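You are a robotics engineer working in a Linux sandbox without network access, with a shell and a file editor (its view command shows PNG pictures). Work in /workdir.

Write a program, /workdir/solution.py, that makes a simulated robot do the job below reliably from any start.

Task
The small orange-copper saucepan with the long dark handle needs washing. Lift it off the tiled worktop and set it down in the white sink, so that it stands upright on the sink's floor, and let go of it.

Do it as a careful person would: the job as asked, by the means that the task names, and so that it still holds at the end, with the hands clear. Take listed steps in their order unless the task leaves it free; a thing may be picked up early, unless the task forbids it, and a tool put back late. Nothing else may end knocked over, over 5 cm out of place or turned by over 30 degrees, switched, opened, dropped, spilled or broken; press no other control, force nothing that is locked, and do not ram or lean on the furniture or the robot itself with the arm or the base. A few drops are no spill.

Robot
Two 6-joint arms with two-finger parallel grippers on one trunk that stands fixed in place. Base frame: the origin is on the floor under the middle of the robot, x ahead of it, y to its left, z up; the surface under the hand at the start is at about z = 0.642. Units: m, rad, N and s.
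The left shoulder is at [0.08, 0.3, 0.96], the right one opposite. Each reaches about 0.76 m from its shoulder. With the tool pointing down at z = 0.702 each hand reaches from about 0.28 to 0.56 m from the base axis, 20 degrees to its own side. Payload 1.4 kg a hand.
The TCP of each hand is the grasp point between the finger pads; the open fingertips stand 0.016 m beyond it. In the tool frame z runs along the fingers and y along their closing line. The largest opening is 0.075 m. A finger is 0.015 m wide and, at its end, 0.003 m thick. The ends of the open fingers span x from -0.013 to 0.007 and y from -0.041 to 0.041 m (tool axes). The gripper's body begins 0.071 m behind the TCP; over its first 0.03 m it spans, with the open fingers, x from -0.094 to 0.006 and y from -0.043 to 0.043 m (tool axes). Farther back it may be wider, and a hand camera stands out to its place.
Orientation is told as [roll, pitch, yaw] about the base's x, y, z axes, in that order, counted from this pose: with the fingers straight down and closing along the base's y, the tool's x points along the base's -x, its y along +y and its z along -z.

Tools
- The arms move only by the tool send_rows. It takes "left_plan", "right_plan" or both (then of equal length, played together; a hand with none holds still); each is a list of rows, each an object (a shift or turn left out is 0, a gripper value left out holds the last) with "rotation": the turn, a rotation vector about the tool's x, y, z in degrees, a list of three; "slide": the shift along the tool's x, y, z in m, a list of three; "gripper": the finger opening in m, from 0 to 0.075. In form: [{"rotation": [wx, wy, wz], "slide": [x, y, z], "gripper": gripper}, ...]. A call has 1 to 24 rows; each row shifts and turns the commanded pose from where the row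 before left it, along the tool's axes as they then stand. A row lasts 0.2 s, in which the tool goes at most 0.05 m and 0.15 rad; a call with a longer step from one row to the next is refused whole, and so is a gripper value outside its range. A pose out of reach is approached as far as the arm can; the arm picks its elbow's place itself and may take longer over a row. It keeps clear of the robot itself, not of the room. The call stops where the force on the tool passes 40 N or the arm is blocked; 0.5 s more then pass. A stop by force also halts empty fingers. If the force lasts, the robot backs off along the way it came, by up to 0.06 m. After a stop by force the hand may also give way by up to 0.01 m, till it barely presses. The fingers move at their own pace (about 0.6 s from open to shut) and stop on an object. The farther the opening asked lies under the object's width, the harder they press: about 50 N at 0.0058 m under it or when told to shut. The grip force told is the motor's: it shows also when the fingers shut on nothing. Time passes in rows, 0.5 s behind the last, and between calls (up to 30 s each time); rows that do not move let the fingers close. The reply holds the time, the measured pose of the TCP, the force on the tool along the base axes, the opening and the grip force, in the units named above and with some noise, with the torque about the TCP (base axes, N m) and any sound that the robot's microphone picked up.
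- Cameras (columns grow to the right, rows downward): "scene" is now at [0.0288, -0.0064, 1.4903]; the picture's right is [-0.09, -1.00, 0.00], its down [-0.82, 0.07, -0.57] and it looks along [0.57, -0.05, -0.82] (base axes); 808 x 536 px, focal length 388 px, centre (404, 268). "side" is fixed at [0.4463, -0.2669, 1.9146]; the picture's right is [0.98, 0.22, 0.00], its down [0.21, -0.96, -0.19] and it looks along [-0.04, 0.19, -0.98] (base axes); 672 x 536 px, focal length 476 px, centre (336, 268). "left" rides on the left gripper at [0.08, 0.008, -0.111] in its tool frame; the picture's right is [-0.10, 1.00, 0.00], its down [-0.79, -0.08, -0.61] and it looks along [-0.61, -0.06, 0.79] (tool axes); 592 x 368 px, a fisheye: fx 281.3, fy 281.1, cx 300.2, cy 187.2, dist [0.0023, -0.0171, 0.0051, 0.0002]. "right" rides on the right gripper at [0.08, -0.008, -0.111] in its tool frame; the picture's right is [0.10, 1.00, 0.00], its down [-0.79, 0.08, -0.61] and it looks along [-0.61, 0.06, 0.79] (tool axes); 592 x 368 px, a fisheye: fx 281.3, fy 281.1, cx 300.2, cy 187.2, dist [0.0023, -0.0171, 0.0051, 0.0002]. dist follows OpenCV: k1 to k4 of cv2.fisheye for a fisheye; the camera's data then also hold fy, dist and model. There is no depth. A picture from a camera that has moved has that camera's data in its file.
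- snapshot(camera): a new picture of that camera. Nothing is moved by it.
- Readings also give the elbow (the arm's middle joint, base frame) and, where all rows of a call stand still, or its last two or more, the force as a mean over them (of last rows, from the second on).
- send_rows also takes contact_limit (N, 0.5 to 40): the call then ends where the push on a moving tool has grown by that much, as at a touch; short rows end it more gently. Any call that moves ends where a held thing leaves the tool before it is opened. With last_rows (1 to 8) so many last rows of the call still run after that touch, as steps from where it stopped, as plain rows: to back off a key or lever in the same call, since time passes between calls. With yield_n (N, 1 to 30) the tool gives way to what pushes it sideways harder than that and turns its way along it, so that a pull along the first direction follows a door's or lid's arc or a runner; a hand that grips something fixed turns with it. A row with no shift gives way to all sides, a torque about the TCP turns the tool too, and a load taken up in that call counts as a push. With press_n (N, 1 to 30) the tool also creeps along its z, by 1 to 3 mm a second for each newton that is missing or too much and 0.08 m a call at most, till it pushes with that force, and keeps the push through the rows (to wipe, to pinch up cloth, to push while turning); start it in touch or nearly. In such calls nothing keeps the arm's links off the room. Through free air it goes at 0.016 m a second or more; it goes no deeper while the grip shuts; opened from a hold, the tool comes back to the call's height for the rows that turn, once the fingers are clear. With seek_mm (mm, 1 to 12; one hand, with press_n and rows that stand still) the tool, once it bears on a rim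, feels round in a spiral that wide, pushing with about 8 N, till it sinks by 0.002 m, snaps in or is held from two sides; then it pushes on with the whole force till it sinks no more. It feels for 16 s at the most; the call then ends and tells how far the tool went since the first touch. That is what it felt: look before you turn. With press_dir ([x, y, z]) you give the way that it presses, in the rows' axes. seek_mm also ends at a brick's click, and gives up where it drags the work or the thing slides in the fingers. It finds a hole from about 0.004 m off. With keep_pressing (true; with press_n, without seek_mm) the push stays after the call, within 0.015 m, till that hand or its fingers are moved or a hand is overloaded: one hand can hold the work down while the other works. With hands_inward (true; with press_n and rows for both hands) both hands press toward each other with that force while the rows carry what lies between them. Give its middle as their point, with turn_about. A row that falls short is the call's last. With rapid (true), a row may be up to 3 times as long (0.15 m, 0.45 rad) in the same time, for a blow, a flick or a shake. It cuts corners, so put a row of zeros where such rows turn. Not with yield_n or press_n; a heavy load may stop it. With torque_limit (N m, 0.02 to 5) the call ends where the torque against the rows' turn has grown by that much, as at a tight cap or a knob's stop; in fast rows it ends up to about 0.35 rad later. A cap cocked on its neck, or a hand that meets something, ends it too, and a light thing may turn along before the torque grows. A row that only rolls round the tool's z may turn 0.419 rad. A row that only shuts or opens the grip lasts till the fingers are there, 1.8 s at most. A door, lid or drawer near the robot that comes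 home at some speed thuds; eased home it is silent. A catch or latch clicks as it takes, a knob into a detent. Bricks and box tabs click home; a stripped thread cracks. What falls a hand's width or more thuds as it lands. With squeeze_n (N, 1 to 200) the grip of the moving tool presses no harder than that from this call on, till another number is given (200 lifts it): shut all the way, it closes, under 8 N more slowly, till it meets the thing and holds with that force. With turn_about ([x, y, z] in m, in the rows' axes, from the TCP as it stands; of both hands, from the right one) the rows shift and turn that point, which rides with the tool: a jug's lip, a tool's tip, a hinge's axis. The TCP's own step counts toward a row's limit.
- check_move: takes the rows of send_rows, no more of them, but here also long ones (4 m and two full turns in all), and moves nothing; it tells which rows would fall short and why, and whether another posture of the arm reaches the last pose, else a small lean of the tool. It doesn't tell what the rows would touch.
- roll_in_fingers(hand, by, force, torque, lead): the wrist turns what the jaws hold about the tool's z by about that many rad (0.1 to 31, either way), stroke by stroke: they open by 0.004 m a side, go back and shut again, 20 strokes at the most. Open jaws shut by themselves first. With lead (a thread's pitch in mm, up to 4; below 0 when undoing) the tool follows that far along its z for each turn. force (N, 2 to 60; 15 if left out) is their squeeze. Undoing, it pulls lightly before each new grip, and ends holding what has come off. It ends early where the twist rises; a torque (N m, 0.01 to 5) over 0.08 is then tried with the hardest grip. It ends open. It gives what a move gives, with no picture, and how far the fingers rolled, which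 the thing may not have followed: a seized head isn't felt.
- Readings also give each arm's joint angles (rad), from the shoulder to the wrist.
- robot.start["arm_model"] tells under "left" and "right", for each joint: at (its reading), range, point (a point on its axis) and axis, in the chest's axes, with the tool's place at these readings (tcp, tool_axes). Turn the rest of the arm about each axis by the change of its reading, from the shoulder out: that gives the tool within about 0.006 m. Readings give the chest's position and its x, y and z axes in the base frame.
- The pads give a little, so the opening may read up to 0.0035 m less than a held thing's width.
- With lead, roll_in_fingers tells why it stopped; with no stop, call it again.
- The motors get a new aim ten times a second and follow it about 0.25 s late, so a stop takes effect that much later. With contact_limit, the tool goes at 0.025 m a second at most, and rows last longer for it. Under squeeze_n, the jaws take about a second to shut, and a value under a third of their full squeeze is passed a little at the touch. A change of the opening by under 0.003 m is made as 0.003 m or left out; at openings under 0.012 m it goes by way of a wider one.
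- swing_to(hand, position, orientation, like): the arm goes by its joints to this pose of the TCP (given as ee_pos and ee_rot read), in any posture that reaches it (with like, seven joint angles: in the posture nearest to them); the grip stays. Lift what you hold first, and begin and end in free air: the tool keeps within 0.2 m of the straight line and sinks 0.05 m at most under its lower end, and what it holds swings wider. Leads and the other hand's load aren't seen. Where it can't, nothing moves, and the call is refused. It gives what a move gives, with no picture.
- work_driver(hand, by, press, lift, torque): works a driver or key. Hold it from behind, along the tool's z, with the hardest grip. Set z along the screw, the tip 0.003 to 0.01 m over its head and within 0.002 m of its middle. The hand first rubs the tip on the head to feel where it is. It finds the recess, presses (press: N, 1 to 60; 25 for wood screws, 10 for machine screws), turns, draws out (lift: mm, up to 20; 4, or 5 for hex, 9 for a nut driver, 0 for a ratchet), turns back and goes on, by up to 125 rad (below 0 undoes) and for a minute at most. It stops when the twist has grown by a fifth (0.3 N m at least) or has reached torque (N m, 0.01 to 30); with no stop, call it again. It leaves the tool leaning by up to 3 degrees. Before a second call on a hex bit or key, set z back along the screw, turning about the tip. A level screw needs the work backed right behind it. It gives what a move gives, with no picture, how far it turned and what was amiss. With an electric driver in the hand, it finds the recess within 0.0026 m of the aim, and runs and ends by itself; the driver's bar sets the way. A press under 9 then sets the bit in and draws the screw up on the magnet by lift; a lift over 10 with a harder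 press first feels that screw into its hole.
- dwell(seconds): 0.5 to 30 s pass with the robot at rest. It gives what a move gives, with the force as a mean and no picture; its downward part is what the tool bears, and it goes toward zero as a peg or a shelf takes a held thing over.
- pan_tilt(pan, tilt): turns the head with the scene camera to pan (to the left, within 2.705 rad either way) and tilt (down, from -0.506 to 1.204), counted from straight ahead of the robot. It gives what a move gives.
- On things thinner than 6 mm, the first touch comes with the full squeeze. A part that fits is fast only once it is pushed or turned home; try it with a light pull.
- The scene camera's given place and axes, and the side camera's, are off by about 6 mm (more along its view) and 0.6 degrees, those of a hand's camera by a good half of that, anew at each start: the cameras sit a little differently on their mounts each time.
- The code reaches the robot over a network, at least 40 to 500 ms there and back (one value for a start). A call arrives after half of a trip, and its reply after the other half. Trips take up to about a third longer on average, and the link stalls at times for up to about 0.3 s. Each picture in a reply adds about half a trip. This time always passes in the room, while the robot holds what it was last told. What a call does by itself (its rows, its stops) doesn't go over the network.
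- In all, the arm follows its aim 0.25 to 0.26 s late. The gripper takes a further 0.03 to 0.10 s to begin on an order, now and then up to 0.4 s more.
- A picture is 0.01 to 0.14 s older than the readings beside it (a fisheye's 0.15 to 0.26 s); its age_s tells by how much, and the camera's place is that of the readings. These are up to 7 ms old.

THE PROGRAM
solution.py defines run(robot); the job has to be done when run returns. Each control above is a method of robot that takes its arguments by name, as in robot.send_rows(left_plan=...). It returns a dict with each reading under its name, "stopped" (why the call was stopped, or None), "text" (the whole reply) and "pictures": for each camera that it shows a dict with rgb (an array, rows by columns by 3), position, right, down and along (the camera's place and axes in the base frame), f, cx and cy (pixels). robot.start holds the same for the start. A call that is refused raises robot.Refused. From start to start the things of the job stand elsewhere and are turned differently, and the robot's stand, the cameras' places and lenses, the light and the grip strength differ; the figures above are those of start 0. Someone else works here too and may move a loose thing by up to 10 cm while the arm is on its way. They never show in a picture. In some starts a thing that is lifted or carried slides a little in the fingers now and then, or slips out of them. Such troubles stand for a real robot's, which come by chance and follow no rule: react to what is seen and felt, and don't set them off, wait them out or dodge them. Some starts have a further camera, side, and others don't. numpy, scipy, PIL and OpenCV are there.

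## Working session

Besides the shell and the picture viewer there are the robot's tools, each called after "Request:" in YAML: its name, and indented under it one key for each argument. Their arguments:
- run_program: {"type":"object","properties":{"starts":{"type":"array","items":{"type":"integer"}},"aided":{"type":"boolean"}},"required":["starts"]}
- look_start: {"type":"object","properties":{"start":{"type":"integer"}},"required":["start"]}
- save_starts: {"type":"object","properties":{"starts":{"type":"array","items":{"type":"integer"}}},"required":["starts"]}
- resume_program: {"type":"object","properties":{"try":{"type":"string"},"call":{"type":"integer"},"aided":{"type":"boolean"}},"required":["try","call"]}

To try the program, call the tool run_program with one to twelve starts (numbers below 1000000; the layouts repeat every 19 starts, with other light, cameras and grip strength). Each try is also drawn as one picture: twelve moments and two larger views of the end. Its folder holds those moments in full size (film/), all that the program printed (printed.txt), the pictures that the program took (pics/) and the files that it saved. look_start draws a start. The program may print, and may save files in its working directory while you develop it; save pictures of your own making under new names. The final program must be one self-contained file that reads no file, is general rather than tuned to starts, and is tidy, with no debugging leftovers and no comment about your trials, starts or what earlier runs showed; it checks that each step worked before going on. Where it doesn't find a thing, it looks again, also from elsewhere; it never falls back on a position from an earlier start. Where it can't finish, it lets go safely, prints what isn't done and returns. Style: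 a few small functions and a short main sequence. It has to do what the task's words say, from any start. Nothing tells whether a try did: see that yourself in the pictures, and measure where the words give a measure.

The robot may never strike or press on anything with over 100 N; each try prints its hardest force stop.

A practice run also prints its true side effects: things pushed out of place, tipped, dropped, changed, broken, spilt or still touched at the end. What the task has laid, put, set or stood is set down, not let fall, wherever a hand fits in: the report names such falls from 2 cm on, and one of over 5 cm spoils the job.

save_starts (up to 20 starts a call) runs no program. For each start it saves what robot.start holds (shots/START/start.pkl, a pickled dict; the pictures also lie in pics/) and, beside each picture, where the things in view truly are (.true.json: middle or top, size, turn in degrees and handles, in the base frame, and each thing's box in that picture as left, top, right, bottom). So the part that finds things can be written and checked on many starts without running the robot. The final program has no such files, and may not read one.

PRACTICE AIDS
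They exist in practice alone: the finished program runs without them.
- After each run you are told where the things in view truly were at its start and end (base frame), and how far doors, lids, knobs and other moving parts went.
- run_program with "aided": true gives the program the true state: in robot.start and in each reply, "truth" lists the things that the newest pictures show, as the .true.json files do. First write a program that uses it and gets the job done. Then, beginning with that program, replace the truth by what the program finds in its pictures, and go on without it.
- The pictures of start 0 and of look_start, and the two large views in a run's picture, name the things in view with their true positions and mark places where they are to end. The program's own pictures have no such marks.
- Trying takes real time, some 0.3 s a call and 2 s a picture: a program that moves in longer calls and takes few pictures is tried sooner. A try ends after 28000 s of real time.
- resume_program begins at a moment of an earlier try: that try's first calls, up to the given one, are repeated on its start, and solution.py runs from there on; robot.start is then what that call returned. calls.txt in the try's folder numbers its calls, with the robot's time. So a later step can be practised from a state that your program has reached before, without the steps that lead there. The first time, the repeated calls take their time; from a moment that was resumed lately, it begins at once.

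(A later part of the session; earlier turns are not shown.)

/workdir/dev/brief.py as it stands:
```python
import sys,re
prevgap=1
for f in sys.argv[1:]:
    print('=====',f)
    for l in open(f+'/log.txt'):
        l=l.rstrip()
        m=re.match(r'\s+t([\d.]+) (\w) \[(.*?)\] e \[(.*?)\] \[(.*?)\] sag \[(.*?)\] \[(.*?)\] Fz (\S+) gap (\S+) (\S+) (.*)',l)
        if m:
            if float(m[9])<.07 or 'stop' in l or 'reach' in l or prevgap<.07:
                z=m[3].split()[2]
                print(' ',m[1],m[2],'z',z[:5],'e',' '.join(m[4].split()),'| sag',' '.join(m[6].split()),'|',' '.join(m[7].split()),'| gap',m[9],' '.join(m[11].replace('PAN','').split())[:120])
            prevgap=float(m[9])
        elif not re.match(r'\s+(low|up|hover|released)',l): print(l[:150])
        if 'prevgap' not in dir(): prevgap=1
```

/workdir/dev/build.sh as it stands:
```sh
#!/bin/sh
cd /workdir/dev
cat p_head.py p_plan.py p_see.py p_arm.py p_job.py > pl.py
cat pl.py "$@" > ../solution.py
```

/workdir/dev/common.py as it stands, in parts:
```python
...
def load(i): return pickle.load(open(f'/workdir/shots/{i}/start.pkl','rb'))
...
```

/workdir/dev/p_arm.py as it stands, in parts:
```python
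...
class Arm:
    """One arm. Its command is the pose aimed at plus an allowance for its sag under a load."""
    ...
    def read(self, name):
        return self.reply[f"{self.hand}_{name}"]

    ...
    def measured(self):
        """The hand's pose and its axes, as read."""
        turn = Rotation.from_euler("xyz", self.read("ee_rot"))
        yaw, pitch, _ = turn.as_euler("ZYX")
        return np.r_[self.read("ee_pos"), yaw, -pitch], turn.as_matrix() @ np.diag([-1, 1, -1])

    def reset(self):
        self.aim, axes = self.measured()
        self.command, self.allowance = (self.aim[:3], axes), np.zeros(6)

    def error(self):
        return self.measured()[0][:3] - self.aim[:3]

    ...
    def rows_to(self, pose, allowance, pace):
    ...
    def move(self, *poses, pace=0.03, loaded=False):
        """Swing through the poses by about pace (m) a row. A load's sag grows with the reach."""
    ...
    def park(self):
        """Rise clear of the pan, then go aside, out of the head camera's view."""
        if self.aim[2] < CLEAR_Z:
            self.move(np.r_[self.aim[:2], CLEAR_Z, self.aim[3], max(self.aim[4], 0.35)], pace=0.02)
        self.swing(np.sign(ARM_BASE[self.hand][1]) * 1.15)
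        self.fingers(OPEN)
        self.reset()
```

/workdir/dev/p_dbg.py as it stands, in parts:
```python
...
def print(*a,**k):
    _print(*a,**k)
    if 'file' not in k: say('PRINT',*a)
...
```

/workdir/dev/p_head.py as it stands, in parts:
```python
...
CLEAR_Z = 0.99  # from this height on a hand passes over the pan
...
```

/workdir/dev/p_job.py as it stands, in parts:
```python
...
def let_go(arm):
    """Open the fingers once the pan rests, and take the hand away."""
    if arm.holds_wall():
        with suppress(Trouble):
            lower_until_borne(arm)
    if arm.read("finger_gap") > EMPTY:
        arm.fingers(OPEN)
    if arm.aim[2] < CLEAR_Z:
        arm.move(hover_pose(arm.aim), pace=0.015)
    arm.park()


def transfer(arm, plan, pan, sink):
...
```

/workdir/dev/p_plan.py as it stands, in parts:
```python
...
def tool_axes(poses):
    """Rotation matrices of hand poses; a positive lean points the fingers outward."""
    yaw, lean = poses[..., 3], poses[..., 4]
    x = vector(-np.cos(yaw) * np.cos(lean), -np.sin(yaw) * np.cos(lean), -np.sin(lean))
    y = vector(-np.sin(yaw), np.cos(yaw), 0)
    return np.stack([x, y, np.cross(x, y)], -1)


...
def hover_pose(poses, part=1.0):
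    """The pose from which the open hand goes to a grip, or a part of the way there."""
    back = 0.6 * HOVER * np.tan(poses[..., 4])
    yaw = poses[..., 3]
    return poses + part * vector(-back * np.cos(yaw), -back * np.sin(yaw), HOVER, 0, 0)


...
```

View /workdir/runs/014_start106/film.png

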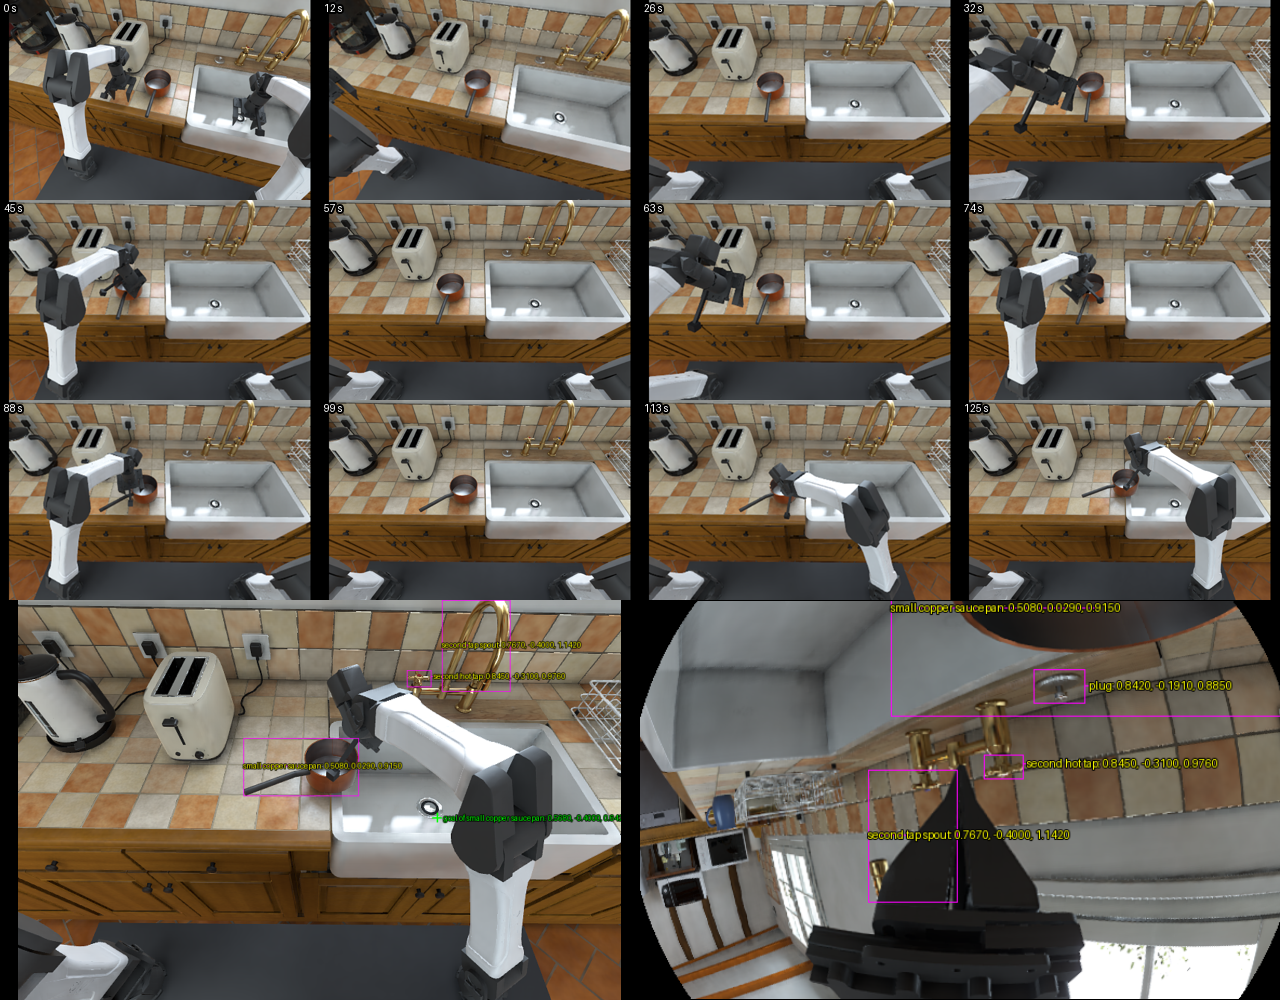

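```bash
cd /workdir/runs/014_start106; ls pics | tail -5; python3 - <<'EOF'
import json,glob,numpy as np
f=sorted(glob.glob('pics/*right.json'))[-1]; print(f); print(json.load(open(f)))
EOF
cd /workdir/dev; python3 - <<'EOF'
files=['p_head.py','p_plan.py','p_see.py','p_arm.py','p_job.py']
def rep(old,new):
    hits=[f for f in files if old in open(f).read()]
    assert len(hits)==1,(old,hits)
    s=open(hits[0]).read(); assert s.count(old)==1
    open(hits[0],'w').write(s.replace(old,new))
rep('''    def reset(self):
        self.aim, axes = self.measured()
        self.command, self.allowance = (self.aim[:3], axes), np.zeros(6)
''','''    def reset(self):
        """Aim at where the hand is. Its roll, which a pose cannot hold, becomes the allowance."""
        self.aim, axes = self.measured()
        roll = Rotation.from_matrix(tool_axes(self.aim).T @ axes).as_rotvec()
        self.command, self.allowance = (self.aim[:3], axes), np.r_[0, 0, 0, roll]
''')
rep('''    if arm.aim[2] < CLEAR_Z:
        arm.move(hover_pose(arm.aim), pace=0.015)
    arm.park()
''','''    if arm.aim[2] < CLEAR_Z:
        with suppress(Trouble):
            arm.move(hover_pose(arm.aim), pace=0.015)
    arm.park()
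''')
EOF
./build.sh; cat > trows.py <<'EOF'
# rows after a reset with a rolled hand stay within the row limits
import numpy as np, oldsol, pl
from scipy.spatial.transform import Rotation as R
for M in (oldsol,pl):
    worst=[0,0]; rng=np.random.default_rng(0)
    for k in range(300):
        class Rob: pass
        r=Rob(); e=R.from_euler('ZYX',[rng.uniform(-1,1.5),-rng.uniform(0,1.2),rng.uniform(-.35,.35)]).as_euler('xyz')
        r.start={'right_ee_pos':[rng.uniform(.4,.55),rng.uniform(-.3,.1),rng.uniform(.7,1)],'right_ee_rot':e}
        a=M.Arm(r,'right'); rows=a.rows_to(M.hover_pose(a.aim),np.zeros(6),rng.choice([.012,.015,.04]))
        worst=np.maximum(worst,[max(np.linalg.norm(x['slide']) for x in rows),max(np.radians(np.linalg.norm(x['rotation'])) for x in rows)])
    print(M.__name__,worst)
EOF
python3 trows.py; cat p_dbg.py | head -80
```

```text
071_right.png
074_right.json
074_right.png
082_right.json
082_right.png
pics/082_right.json
{'position': [0.329, 0.0264, 0.9621], 'right': [0.1619, 0.9828, -0.0882], 'down': [0.1555, 0.0628, 0.9858], 'along': [0.9745, -0.1733, -0.1427], 'f': 281.3, 'cx': 300.2, 'cy': 187.2, 'fy': 281.1, 'dist': [0.0023, -0.0171, 0.0051, 0.0002], 'model': 'fisheye', 'age_s': 0.199}
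oldsol [0.03979843 0.34978952]
pl [0.03979843 0.11522541]


import pickle
LOG=open('log.txt','w'); DATA=[]; CTX={}
def say(*a): print(*a,file=LOG,flush=True)
_print=print
def print(*a,**k):
    _print(*a,**k)
    if 'file' not in k: say('PRINT',*a)
def things(r): 
    t=r.get('truth') or []; t=t['things'] if isinstance(t,dict) else t
    return {x['name']:x for x in t}
def pan_of(r):
    p=things(r).get('small copper saucepan')
    if p is None: return None,'-'
    a=np.radians(p['yaw']); b=np.array(p['centre'][:2])-.0855*np.array([np.cos(a),np.sin(a)])
    dh=p['handles'][0][2]-p['centre'][2]
    pitch=np.arcsin(np.clip(dh/np.hypot(.094,.037),-1,1))-np.arctan2(.037,.094)
    zb=p['centre'][2]-.0855*np.sin(pitch)-.0555*np.cos(np.radians(p['tilt']))
    return np.r_[b,a],'PAN %s %d tilt %d pitch %d low %.3f'%(b.round(3),p['yaw'],p['tilt'],np.degrees(pitch).round(),zb-.062*np.sin(np.radians(p['tilt'])))
def log(arm,r,aim,cmd):
    keep=arm.aim,arm.command; arm.aim,arm.command=aim,cmd
    m,ax=arm.measured(); s=arm.sag()
    say('  t%.1f %s'%(r['time_s'],arm.hand[0]),np.array2string(arm.aim,precision=3,suppress_small=True),'e',(arm.error()*1000).round(0).astype(int),np.degrees(Rotation.from_matrix(tool_axes(arm.aim).T@ax).as_rotvec()).round(0).astype(int),'sag',((ax@s[:3])*1000).round().astype(int),np.degrees(s[3:]).round().astype(int),'Fz',arm.read('contact_force')[2],'gap',arm.read('finger_gap'),arm.read('gripper_force'),pan_of(r)[1],(r['stopped'] or '')[:70],[l[:150] for l in r['text'].split('\n') if 'reach' in l or 'sound' in l or 'heard' in l] or '')
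    arm.aim,arm.command=keep
_send=Arm.send
def send(self,rows):
    aim,cmd=self.aim,self.command
    try: return _send(self,rows)
    finally: log(self,self.reply,aim,cmd)
Arm.send=send
_climb=climb
def climb(*a): CTX['climb']=_climb(*a); return CTX['climb']
_fit_body=fit_body
def fit_body(view,places):
    b=_fit_body(view,places); p,f=CTX['climb']; say('    fit',CTX['cam'],'UP sunk %s'%(b is not None and round((places[:,2].max()-.016-b[2])*1000)) if CTX.get('tag')=='up' else '',b is not None and b.round(3),np.degrees(p[3:]).round(),'%.2f'%f,'around',places.mean(0).round(3) if len(places)<1500 else '',CTX['truth']); return b
_choose=Planner.choose
def choose(self,pan,*a):
    plan=_choose(self,pan,*a); g=plan and plan.grip; CTX['grip']=g and (g._asdict(),pan)
    say('PLAN',pan.round(3),plan and (round(plan.margin,3),g.hand,g.side,np.degrees([g.lean,g.turn]).round(),to_local(self.sink,plan.goal)[:2].round(2),round(np.degrees(plan.goal[2])),plan.floor),'sink',self.sink.round(3)); return plan
Planner.choose=choose
_check_hold=check_hold
def check_hold(*a):
    CTX['tag']='up'
    try: _check_hold(*a)
    finally: CTX['tag']='hand'
class Proxy:
    def __init__(s,r): s.r=r
    def __getattr__(s,n): return getattr(s.r,n)
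    def snapshot(s,camera):
        r=s.r.snapshot(camera=camera); CTX['cam']=camera; CTX['truth']=pan_of(r)[1]
        DATA.append(dict(tag='look' if camera=='scene' else CTX.get('tag','hand'),cam=camera,pic=r['pictures'][camera],things=things(r),extra=CTX.get('grip')))
        pickle.dump(DATA,open('data.pkl','wb')); return r
_run=run
def run(robot): _run(Proxy(robot))
```

```bash
cd /workdir/dev; ./build.sh p_dbg.py; ls ../runs | grep -n "start22"
```

```text
10:007_start22
23:010_start22
```

Request:
run_program:
  starts: [106,22]
  aided: true

```text
start 106: the program ran to its end; ended at 147 s after 78 calls; force stops 0; side effects: none; picture: runs/015_start106/film.png
truly, at the start (base frame, m): small copper saucepan middle [0.447, 0.133, 0.915], turned -177.0 degrees; kitchen sink inside top [0.568, -0.4, 0.642], turned -90.0 degrees; toaster browning dial middle [0.592, 0.32, 0.898], turned to 100.0 degrees (shut 0.0, open 250.0); toaster cancel button middle [0.595, 0.38, 0.898], slid to -0.0 (shut 0.0, open 0.002); odds and ends drawer middle [0.523, 0.289, 0.68], slid to 0.0 (shut 0.0, open 0.328); toaster lever middle [0.701, 0.35, 0.986], slid to -0.0 (shut 0.0, open 0.076); toaster middle [0.732, 0.35, 0.955], turned -90.0 degrees; kettle switch middle [0.623, 0.663, 0.898], turned to 0.0 degrees (shut 0.0, open 14.0)
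truly, at the end (base frame, m): small copper saucepan middle [0.549, -0.288, 0.697], turned 117.0 degrees; kitchen sink inside top [0.568, -0.4, 0.642], turned -90.0 degrees
truly, parts that move: toaster browning dial turns from 0 (shut) to 250 (open) degrees: 100 at the start, 100 to 100 on the way, 100 at the end; toaster cancel button slides from 0 (shut) to 2 (open) mm: -0 at the start, -0 to -0 on the way, -0 at the end; odds and ends drawer slides from 0 (shut) to 328 (open) mm: 0 at the start, 0 to 0 on the way, 0 at the end; toaster lever slides from 0 (shut) to 76 (open) mm: -0 at the start, -0 to -0 on the way, -0 at the end; kettle switch turns from 0 (shut) to 14 (open) degrees: 0 at the start, 0 to 0 on the way, 0 at the end; second tap spout turns from 0 (shut) to 60 (open) degrees: 0 at the start, 0 to 0 on the way, 0 at the end; second hot tap turns from 0 (shut) to 85 (open) degrees: 0 at the start, 0 to 0 on the way, 0 at the end; sink cupboard left door turns from 0 (shut) to 100 (open) degrees: 0 at the start, 0 to 0 on the way, 0 at the end
Starting afresh: the pan slid in the fingers.
The saucepan stands upright in the sink.

start 22: the program ran to its end; ended at 159 s after 80 calls; force stops 0; side effects: none; picture: runs/015_start22/film.png
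truly, at the start (base frame, m): small copper saucepan middle [0.338, 0.217, 0.915], turned -92.0 degrees; kitchen sink inside top [0.518, -0.3, 0.642], turned -90.0 degrees; toaster browning dial middle [0.543, 0.42, 0.898], turned to 100.0 degrees (shut 0.0, open 250.0); toaster cancel button middle [0.546, 0.48, 0.898], slid to -0.0 (shut 0.0, open 0.002); odds and ends drawer middle [0.473, 0.389, 0.68], slid to 0.0 (shut 0.0, open 0.328); toaster lever middle [0.652, 0.45, 0.986], slid to -0.0 (shut 0.0, open 0.076); toaster middle [0.683, 0.45, 0.955], turned -90.0 degrees; toaster cord middle [0.867, 0.326, 0.879]; second tap spout middle [0.717, -0.3, 1.142], turned to 0.0 degrees (shut 0.0, open 60.0); second hot tap middle [0.795, -0.21, 0.976], turned to 0.0 degrees (shut 0.0, open 85.0); second cold tap middle [0.795, -0.39, 0.976], turned to 0.0 degrees (shut 0.0, open 85.0)
truly, at the end (base frame, m): small copper saucepan middle [0.528, -0.3, 0.697], turned -113.0 degrees; kitchen sink inside top [0.518, -0.3, 0.642], turned -90.0 degrees; toaster cancel button middle [0.546, 0.48, 0.898], slid to -0.0 (shut 0.0, open 0.002); toaster browning dial middle [0.543, 0.42, 0.898], turned to 100.0 degrees (shut 0.0, open 250.0)
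truly, parts that move: toaster browning dial turns from 0 (shut) to 250 (open) degrees: 100 at the start, 100 to 100 on the way, 100 at the end; toaster cancel button slides from 0 (shut) to 2 (open) mm: -0 at the start, -0 to -0 on the way, -0 at the end; odds and ends drawer slides from 0 (shut) to 328 (open) mm: 0 at the start, 0 to 0 on the way, 0 at the end; toaster lever slides from 0 (shut) to 76 (open) mm: -0 at the start, -0 to -0 on the way, -0 at the end; second tap spout turns from 0 (shut) to 60 (open) degrees: 0 at the start, 0 to 0 on the way, 0 at the end; second hot tap turns from 0 (shut) to 85 (open) degrees: 0 at the start, 0 to 0 on the way, 0 at the end; second cold tap turns from 0 (shut) to 85 (open) degrees: 0 at the start, 0 to 0 on the way, 0 at the end; kettle switch turns from 0 (shut) to 14 (open) degrees: 0 at the start, 0 to 0 on the way, 0 at the end
Starting afresh: the pan slid in the fingers.
The saucepan stands upright in the sink.
```

Request:
resume_program:
  try: "014_start106"
  call: 67
  aided: true

```text
start 106: the program ran to its end; ended at 194 s after 37 calls; force stops 0; side effects: none; picture: runs/016_start106/film.png
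truly, at the start (base frame, m): small copper saucepan middle [0.447, 0.133, 0.915], turned -177.0 degrees; kitchen sink inside top [0.568, -0.4, 0.642], turned -90.0 degrees; toaster browning dial middle [0.592, 0.32, 0.898], turned to 100.0 degrees (shut 0.0, open 250.0); toaster cancel button middle [0.595, 0.38, 0.898], slid to -0.0 (shut 0.0, open 0.002); odds and ends drawer middle [0.523, 0.289, 0.68], slid to 0.0 (shut 0.0, open 0.328); toaster lever middle [0.701, 0.35, 0.986], slid to -0.0 (shut 0.0, open 0.076); toaster middle [0.732, 0.35, 0.955], turned -90.0 degrees; kettle switch middle [0.623, 0.663, 0.898], turned to 0.0 degrees (shut 0.0, open 14.0)
truly, at the end (base frame, m): small copper saucepan middle [0.605, -0.314, 0.697], turned 70.0 degrees; kitchen sink inside top [0.568, -0.4, 0.642], turned -90.0 degrees
truly, parts that move: toaster browning dial turns from 0 (shut) to 250 (open) degrees: 100 at the start, 100 to 100 on the way, 100 at the end; toaster cancel button slides from 0 (shut) to 2 (open) mm: -0 at the start, -0 to -0 on the way, -0 at the end; odds and ends drawer slides from 0 (shut) to 328 (open) mm: 0 at the start, 0 to 0 on the way, 0 at the end; toaster lever slides from 0 (shut) to 76 (open) mm: -0 at the start, -0 to -0 on the way, -0 at the end; kettle switch turns from 0 (shut) to 14 (open) degrees: 0 at the start, 0 to 0 on the way, 0 at the end; second tap spout turns from 0 (shut) to 60 (open) degrees: 0 at the start, 0 to 0 on the way, 0 at the end; second hot tap turns from 0 (shut) to 85 (open) degrees: 0 at the start, 0 to 0 on the way, 0 at the end; second cold tap turns from 0 (shut) to 85 (open) degrees: 0 at the start, 0 to 0 on the way, 0 at the end
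The saucepan stands upright in the sink.
```

```bash
cd /workdir; cut -c1-230 runs/016_start106/log.txt | head -50; echo; python3 dev/brief.py runs/015_start106 | cut -c1-200 | tail -32
```

```text
  t126.3 l [0.17  0.546 1.06  1.15  0.5  ] e [ 0  0 -3] [0 0 0] sag [0 0 3] [0 0 0] Fz -5.3 gap 0.0749 0.1 PAN [ 0.556 -0.042] 124 tilt 2 pitch -2 low 0.860  
  t127.6 l [0.17  0.546 1.06  1.15  0.5  ] e [ 0  1 -3] [0 0 0] sag [ 0 -1  3] [0 0 0] Fz -2.8 gap 0.0749 0.1 PAN [ 0.556 -0.042] 124 tilt 2 pitch -2 low 0.860  
  t133.2 r [ 0.17  -0.546  1.06  -1.15   0.5  ] e [67 41  2] [ -8   0 -15] sag [-67 -41  -2] [ 8  0 15] Fz -3.4 gap 0.0 35.2 PAN [ 0.556 -0.042] 124 tilt 2 pitch -2 low 0.860  
  t134.4 r [ 0.17  -0.546  1.06  -1.15   0.5  ] e [1 0 1] [0 0 0] sag [-1  0 -1] [0 0 0] Fz -2.0 gap 0.0 35.3 PAN [ 0.556 -0.042] 124 tilt 2 pitch -2 low 0.860  
  t136.0 r [ 0.17  -0.546  1.06  -1.15   0.5  ] e [1 0 1] [0 0 0] sag [-1  0 -1] [0 0 0] Fz -1.2 gap 0.075 0.1 PAN [ 0.556 -0.042] 124 tilt 2 pitch -2 low 0.860  
    fit scene  [ 0.57  -0.029  0.857] [ 0. -3.] 0.81 around  PAN [ 0.556 -0.042] 124 tilt 2 pitch -2 low 0.860
PLAN [ 0.568 -0.029  2.199] (np.float64(0.036), 'right', -1, array([  35., -140.]), array([0., 0.]), 69, 0.642) sink [ 0.59  -0.395 -0.015]
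  t154.9 r [ 0.309 -0.195  1.06   0.398  0.5  ] e [ 3  1 -1] [0 0 0] sag [-3 -1  1] [0 0 0] Fz -0.9 gap 0.075 0.0 PAN [ 0.556 -0.042] 124 tilt 2 pitch -2 low 0.860  
  t157.3 r [ 0.513 -0.083  0.999 -0.244  0.611] e [ 2 -3  5] [-1  0  0] sag [-2  3 -5] [1 0 0] Fz -6.3 gap 0.075 0.1 PAN [ 0.556 -0.042] 124 tilt 2 pitch -2 low 0.860  
    fit right  [ 0.551 -0.046  0.849] [-1.  0.] 0.80 around [ 0.568 -0.029  0.86 ] PAN [ 0.556 -0.042] 124 tilt 2 pitch -2 low 0.860
  t159.1 r [ 0.496 -0.101  0.987 -0.244  0.611] e [ 3  1 -6] [ 0  1 -1] sag [-3 -1  6] [ 0 -1  1] Fz 0.0 gap 0.075 0.1 PAN [ 0.556 -0.042] 124 tilt 2 pitch -2 low 0.860  
    fit right  [ 0.551 -0.047  0.849] [-4.  1.] 0.75 around [ 0.551 -0.046  0.849] PAN [ 0.556 -0.042] 124 tilt 2 pitch -2 low 0.860
  t162.3 r [ 0.531 -0.11   0.902 -0.244  0.611] e [2 0 8] [ 0 -1  0] sag [-2  0 -8] [0 1 0] Fz 1.1 gap 0.075 0.0 PAN [ 0.556 -0.042] 124 tilt 2 pitch -2 low 0.860  
    fit right  [ 0.554 -0.051  0.85 ] [-4.  5.] 0.75 around [ 0.551 -0.047  0.849] PAN [ 0.556 -0.042] 124 tilt 2 pitch -2 low 0.860
  t164.4 r [ 0.535 -0.116  0.885 -0.244  0.611] e [3 1 9] [ 0 -1  0] sag [-3 -1 -9] [0 1 0] Fz 1.7 gap 0.075 0.0 PAN [ 0.556 -0.042] 124 tilt 2 pitch -2 low 0.860  
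  t166.2 r [ 0.535 -0.116  0.885 -0.244  0.611] e [ 1 -1  4] [ 0 -1  0] sag [-1  1 -4] [0 1 0] Fz 1.3 gap 0.007 51.7 PAN [ 0.549 -0.046] 127 tilt 3 pitch 1 low 0.862  
  t167.4 r [ 0.528 -0.094  0.91  -0.244  0.611] e [ -7 -17 -17] [ 4  1 -2] sag [ 7 17 17] [-4 -1  2] Fz -5.2 gap 0.007 51.2 PAN [ 0.538 -0.043] 126 tilt 1 pitch -1 low 0.862  
  t168.8 r [ 0.519 -0.072  0.934 -0.244  0.611] e [-13  -3 -17] [ 2  4 -3] sag [19 19 36] [-6 -5  5] Fz -10.7 gap 0.0069 51.4 PAN [ 0.521 -0.006] 128 tilt 2 pitch 1 low 0.887  
  t169.8 r [ 0.519 -0.072  0.934 -0.244  0.611] e [ -5   0 -12] [ 1  2 -1] sag [21 17 50] [-7 -7  7] Fz -5.4 gap 0.0069 51.4 PAN [ 0.527 -0.003] 127 tilt 2 pitch 1 low 0.893  
  t170.7 r [ 0.519 -0.072  0.934 -0.244  0.611] e [-2 -2 -2] [0 0 0] sag [22 17 53] [-7 -7  7] Fz -8.8 gap 0.0069 50.9 PAN [ 0.529 -0.004] 127 tilt 3 pitch 1 low 0.902  
    fit right UP sunk -16 [ 0.523 -0.012  0.904] [ 6. -1.] 0.81 around [ 0.533 -0.009  0.872] PAN [ 0.529 -0.004] 127 tilt 3 pitch 1 low 0.902
  t176.0 r [ 0.527 -0.417  0.681 -1.237  0.611] e [-14  -4  25] [ 0 -3 -1] sag [38 -4 25] [-6 -4  7] Fz -4.8 gap 0.0072 50.7 PAN [ 0.575 -0.393] 72 tilt 2 pitch 1 low 0.674  
  t177.8 r [ 0.527 -0.417  0.671 -1.237  0.611] e [-17  -4   1] [ 3  0 -3] sag [17  4 -1] [-3  0  3] Fz 3.1 gap 0.0067 51.3 PAN [ 0.575 -0.394] 70 tilt 0 pitch 0 low 0.641  
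  t178.6 r [ 0.527 -0.417  0.671 -1.237  0.611] e [-17  -4   1] [ 3  0 -3] sag [17  4 -1] [-3  0  3] Fz 3.4 gap 0.0067 51.6 PAN [ 0.575 -0.394] 70 tilt 0 pitch 0 low 0.641  
  t179.4 r [ 0.527 -0.417  0.663 -1.237  0.611] e [-16  -4   9] [ 3  0 -3] sag [16  4 -9] [-3  0  3] Fz 8.7 gap 0.0067 50.7 PAN [ 0.576 -0.394] 70 tilt 0 pitch 0 low 0.641  
  t180.2 r [ 0.527 -0.417  0.663 -1.237  0.611] e [-16  -4   9] [ 3  0 -3] sag [16  4 -9] [-3  0  3] Fz 9.7 gap 0.0067 51.7 PAN [ 0.576 -0.394] 70 tilt 0 pitch 0 low 0.641  
  t181.8 r [ 0.527 -0.417  0.663 -1.237  0.611] e [ 0 -1  5] [0 0 0] sag [ 0  1 -5] [0 0 0] Fz 2.6 gap 0.0747 0.1 PAN [ 0.576 -0.394] 70 tilt 0 pitch 0 low 0.641  
  t183.8 r [ 0.514 -0.379  0.758 -1.237  0.611] e [ 4 -3 -5] [0 0 0] sag [-4  3  5] [0 0 0] Fz -1.9 gap 0.0747 0.1 PAN [ 0.576 -0.394] 70 tilt 0 pitch 0 low 0.641  
  t186.9 r [ 0.514 -0.379  0.99  -1.237  0.611] e [ 2  0 -4] [0 0 0] sag [-2  0  4] [0 0 0] Fz -4.3 gap 0.0747 0.0 PAN [ 0.576 -0.394] 70 tilt 0 pitch 0 low 0.641  
  t191.7 r [ 0.17  -0.546  1.06  -1.15   0.5  ] e [ 1 -2 -3] [0 0 0] sag [-1  2  3] [0 0 0] Fz -0.9 gap 0.0747 0.1 PAN [ 0.576 -0.394] 70 tilt 0 pitch 0 low 0.641  
  t192.9 r [ 0.17  -0.546  1.06  -1.15   0.5  ] e [ 1 -3 -2] [0 0 0] sag [-1  3  2] [0 0 0] Fz -2.0 gap 0.0747 0.0 PAN [ 0.576 -0.394] 70 tilt 0 pitch 0 low 0.641  
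    fit scene  [ 0.583 -0.377  0.643] [-1. -1.] 0.76 around  PAN [ 0.576 -0.394] 70 tilt 0 pitch 0 low 0.641
PRINT The saucepan stands upright in the sink.

PLAN [ 0.535  0.156 -3.115] (np.float64(0.024), 'left', 1, array([  25., -130.]), array([-0.08,  0.44]), 129, 0.86) sink [ 0.585 -0.387 -0.015]
    fit left  [0.526 0.137 0.861] [ 1. -8.] 0.73 around [0.535 0.156 0.86 ] PAN [0.521 0.144] -178 tilt 0 pitch 0 low 0.860
    fit left  [0.525 0.133 0.866] [-1. -6.] 0.69 around [0.526 0.137 0.861] PAN [0.521 0.144] -178 tilt 0 pitch 0 low 0.860
    fit left  [0.518 0.134 0.863] [-1. -5.] 0.67 around [0.525 0.133 0.866] PAN [0.521 0.144] -178 tilt 0 pitch 0 low 0.860
  79.2 l z 0.895 e -1 -2 -4 | sag 1 2 4 | 0 0 0 | gap 0.0053 [0.517 0.146] -178 tilt 1 pitch -1 low 0.859
  80.2 l z 0.915 e -10 6 -19 | sag 10 -6 19 | 3 -1 -1 | gap 0.0053 [0.506 0.15 ] -178 tilt 3 pitch 2 low 0.861
  81.4 l z 0.935 e -4 4 -13 | sag 13 -10 33 | 5 -1 -3 | gap 0.0053 [0.507 0.142] -178 tilt 2 pitch 2 low 0.886
  82.2 l z 0.935 e -2 0 0 | sag 14 -9 34 | 6 -2 -3 | gap 0.0053 [0.508 0.138] -178 tilt 0 pitch 0 low 0.902
    fit left UP sunk -14 [0.506 0.125 0.909] [-1. -4.] 0.71 around [0.506 0.125 0.879] PAN [0.508 0.138] -178 tilt 0 pitch 0 low 0.902
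  86.0 l z 0.9 e -10 -7 20 | sag 12 -12 19 | 4 -4 -1 | gap 0.0051 [0.507 0.059] 130 tilt 8 pitch -4 low 0.887
  87.7 l z 0.89 e -6 5 3 | sag 6 -5 -3 | 1 -1 0 | gap 0.0051 [0.511 0.068] 129 tilt 4 pitch -1 low 0.860
  88.5 l z 0.89 e -6 5 3 | sag 6 -5 -3 | 1 -1 0 | gap 0.0051 [0.511 0.068] 129 tilt 4 pitch -1 low 0.860
  89.3 l z 0.882 e -5 5 10 | sag 5 -5 -10 | 1 -1 0 | gap 0.0051 [0.511 0.068] 129 tilt 4 pitch -1 low 0.860
  90.1 l z 0.882 e -5 5 10 | sag 5 -5 -10 | 1 -1 0 | gap 0.0051 [0.511 0.068] 129 tilt 4 pitch -1 low 0.860
  91.7 l z 0.882 e -2 2 8 | sag 2 -2 -8 | 0 0 0 | gap 0.0747 [0.51 0.067] 129 tilt 0 pitch 0 low 0.860
    fit scene  [0.517 0.081 0.865] [-3. -3.] 0.78 around  PAN [0.51  0.067] 129 tilt 0 pitch 0 low 0.860
PLAN [0.521 0.081 2.278] (np.float64(0.031), 'right', 1, array([ 35., -60.]), array([0.02, 0.03]), 119, 0.642) sink [ 0.585 -0.387 -0.015]
    fit right  [0.521 0.071 0.855] [ 3. -1.] 0.72 around [0.521 0.081 0.86 ] PAN [0.51  0.067] 129 tilt 0 pitch 0 low 0.860
    fit right  [0.521 0.072 0.855] [ 4. -1.] 0.71 around [0.521 0.071 0.855] PAN [0.51  0.067] 129 tilt 0 pitch 0 low 0.860
    fit right  [0.516 0.066 0.855] [1. 1.] 0.74 around [0.521 0.072 0.855] PAN [0.51  0.067] 129 tilt 0 pitch 0 low 0.860
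  120.4 r z 0.891 e 2 -2 -1 | sag -2 2 1 | 0 0 0 | gap 0.0069 [0.505 0.066] 128 tilt 4 pitch -3 low 0.860
  121.4 r z 0.913 e -1 0 -22 | sag 1 0 22 | 1 -2 -1 | gap 0.0069 [0.498 0.061] 128 tilt 3 pitch -3 low 0.860
  122.6 r z 0.935 e -19 -17 -35 | sag 19 17 57 | 4 -9 -3 | gap 0.0069 [0.48 0.035] 128 tilt 7 pitch -4 low 0.861
  123.9 r z 0.935 e -5 -5 4 | sag 18 16 56 | 4 -9 -4 | gap 0.0069 [0.491 0.045] 128 tilt 3 pitch -3 low 0.907
    fit right UP sunk -13 [0.5   0.047 0.909] [-1. -3.] 0.71 around [0.503 0.045 0.88 ] PAN [0.491 0.045] 128 tilt 3 pitch -3 low 0.907
  129.3 r z 0.682 e -13 5 30 | sag 31 6 22 | 3 -5 -5 | gap 0.0069 [ 0.582 -0.358] 116 tilt 2 pitch -1 low 0.677
  131.1 r z 0.672 e -8 -2 4 | sag 8 2 -4 | 1 0 -1 | gap 0.0069 [ 0.589 -0.362] 117 tilt 1 pitch -1 low 0.641
  131.9 r z 0.672 e -8 -2 4 | sag 8 2 -4 | 1 0 -1 | gap 0.0067 [ 0.589 -0.362] 117 tilt 1 pitch -1 low 0.641
  132.7 r z 0.672 e -8 -2 4 | sag 8 2 -4 | 1 0 -1 | gap 0.0067 [ 0.589 -0.362] 117 tilt 1 pitch -1 low 0.642
  134.4 r z 0.672 e 2 -5 6 | sag -2 5 -6 | -1 0 0 | gap 0.075 [ 0.588 -0.364] 117 tilt 0 pitch 0 low 0.641
    fit scene  [ 0.592 -0.344  0.647] [0. 1.] 0.75 around  PAN [ 0.588 -0.364] 117 tilt 0 pitch 0 low 0.641
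PRINT The saucepan stands upright in the sink.
```

View /workdir/runs/016_start106/film.png

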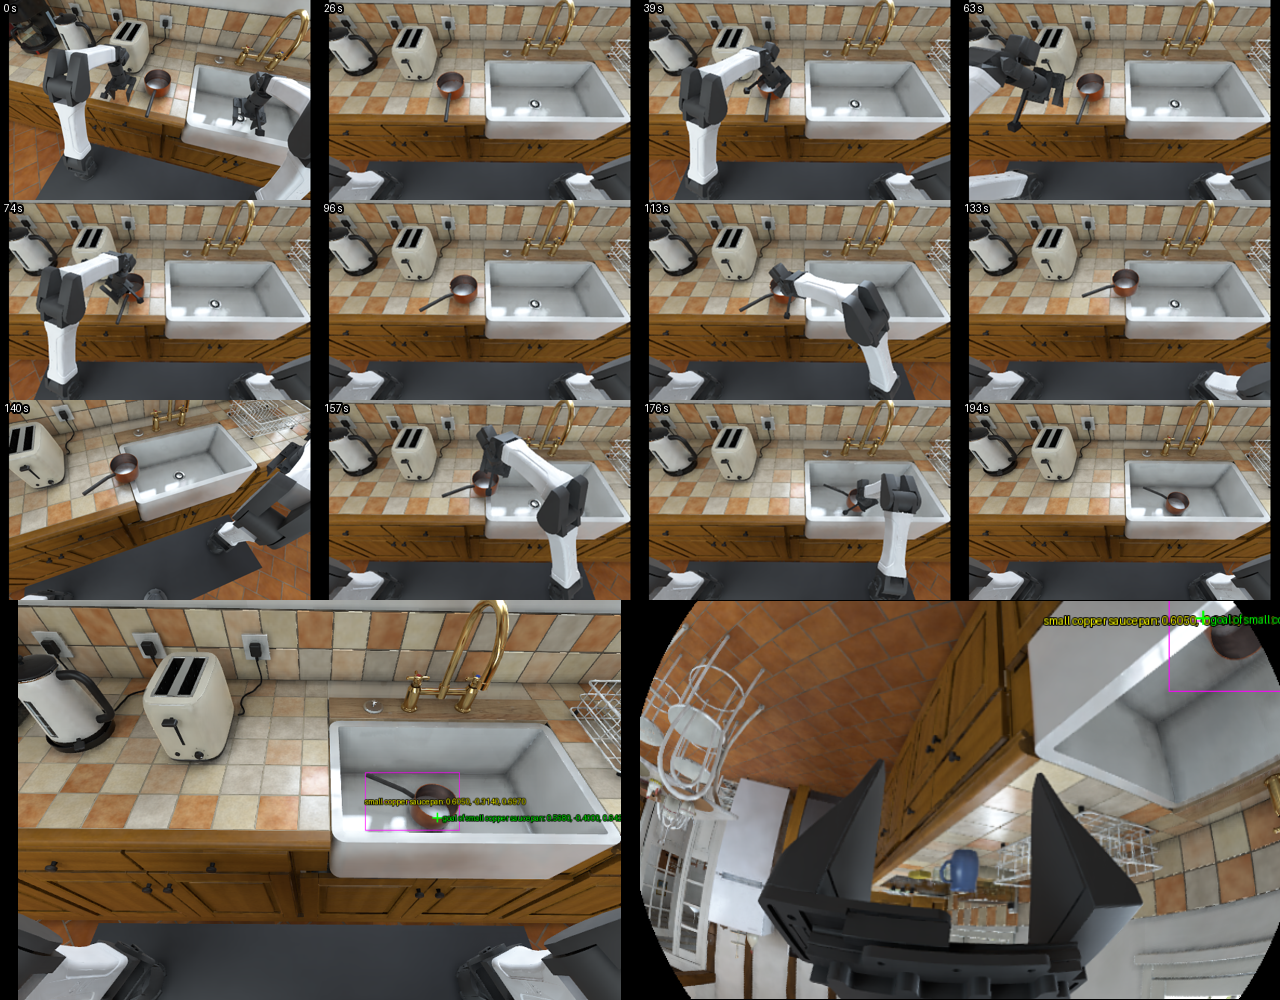

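```bash
cd /workdir/dev; ./build.sh; tail -12 ../solution.py; grep -c "truth\|pickle\|open(" ../solution.py; md5sum ../solution.py
```

```text
            print(f"Starting afresh: {trouble}.")
            del planner.grips[plan.grip]
        let_go(arm)


def run(robot):
    arms = {hand: Arm(robot, hand) for hand in ARM_BASE}
    try:
        put_pan_in_sink(robot, arms)
        print("The saucepan stands upright in the sink.")
    except (Trouble, robot.Refused) as trouble:
        print(f"Not done: the saucepan does not stand in the sink ({trouble}).")
0
37ac47b52ec87dd63a25efb438525478  ../solution.py
```

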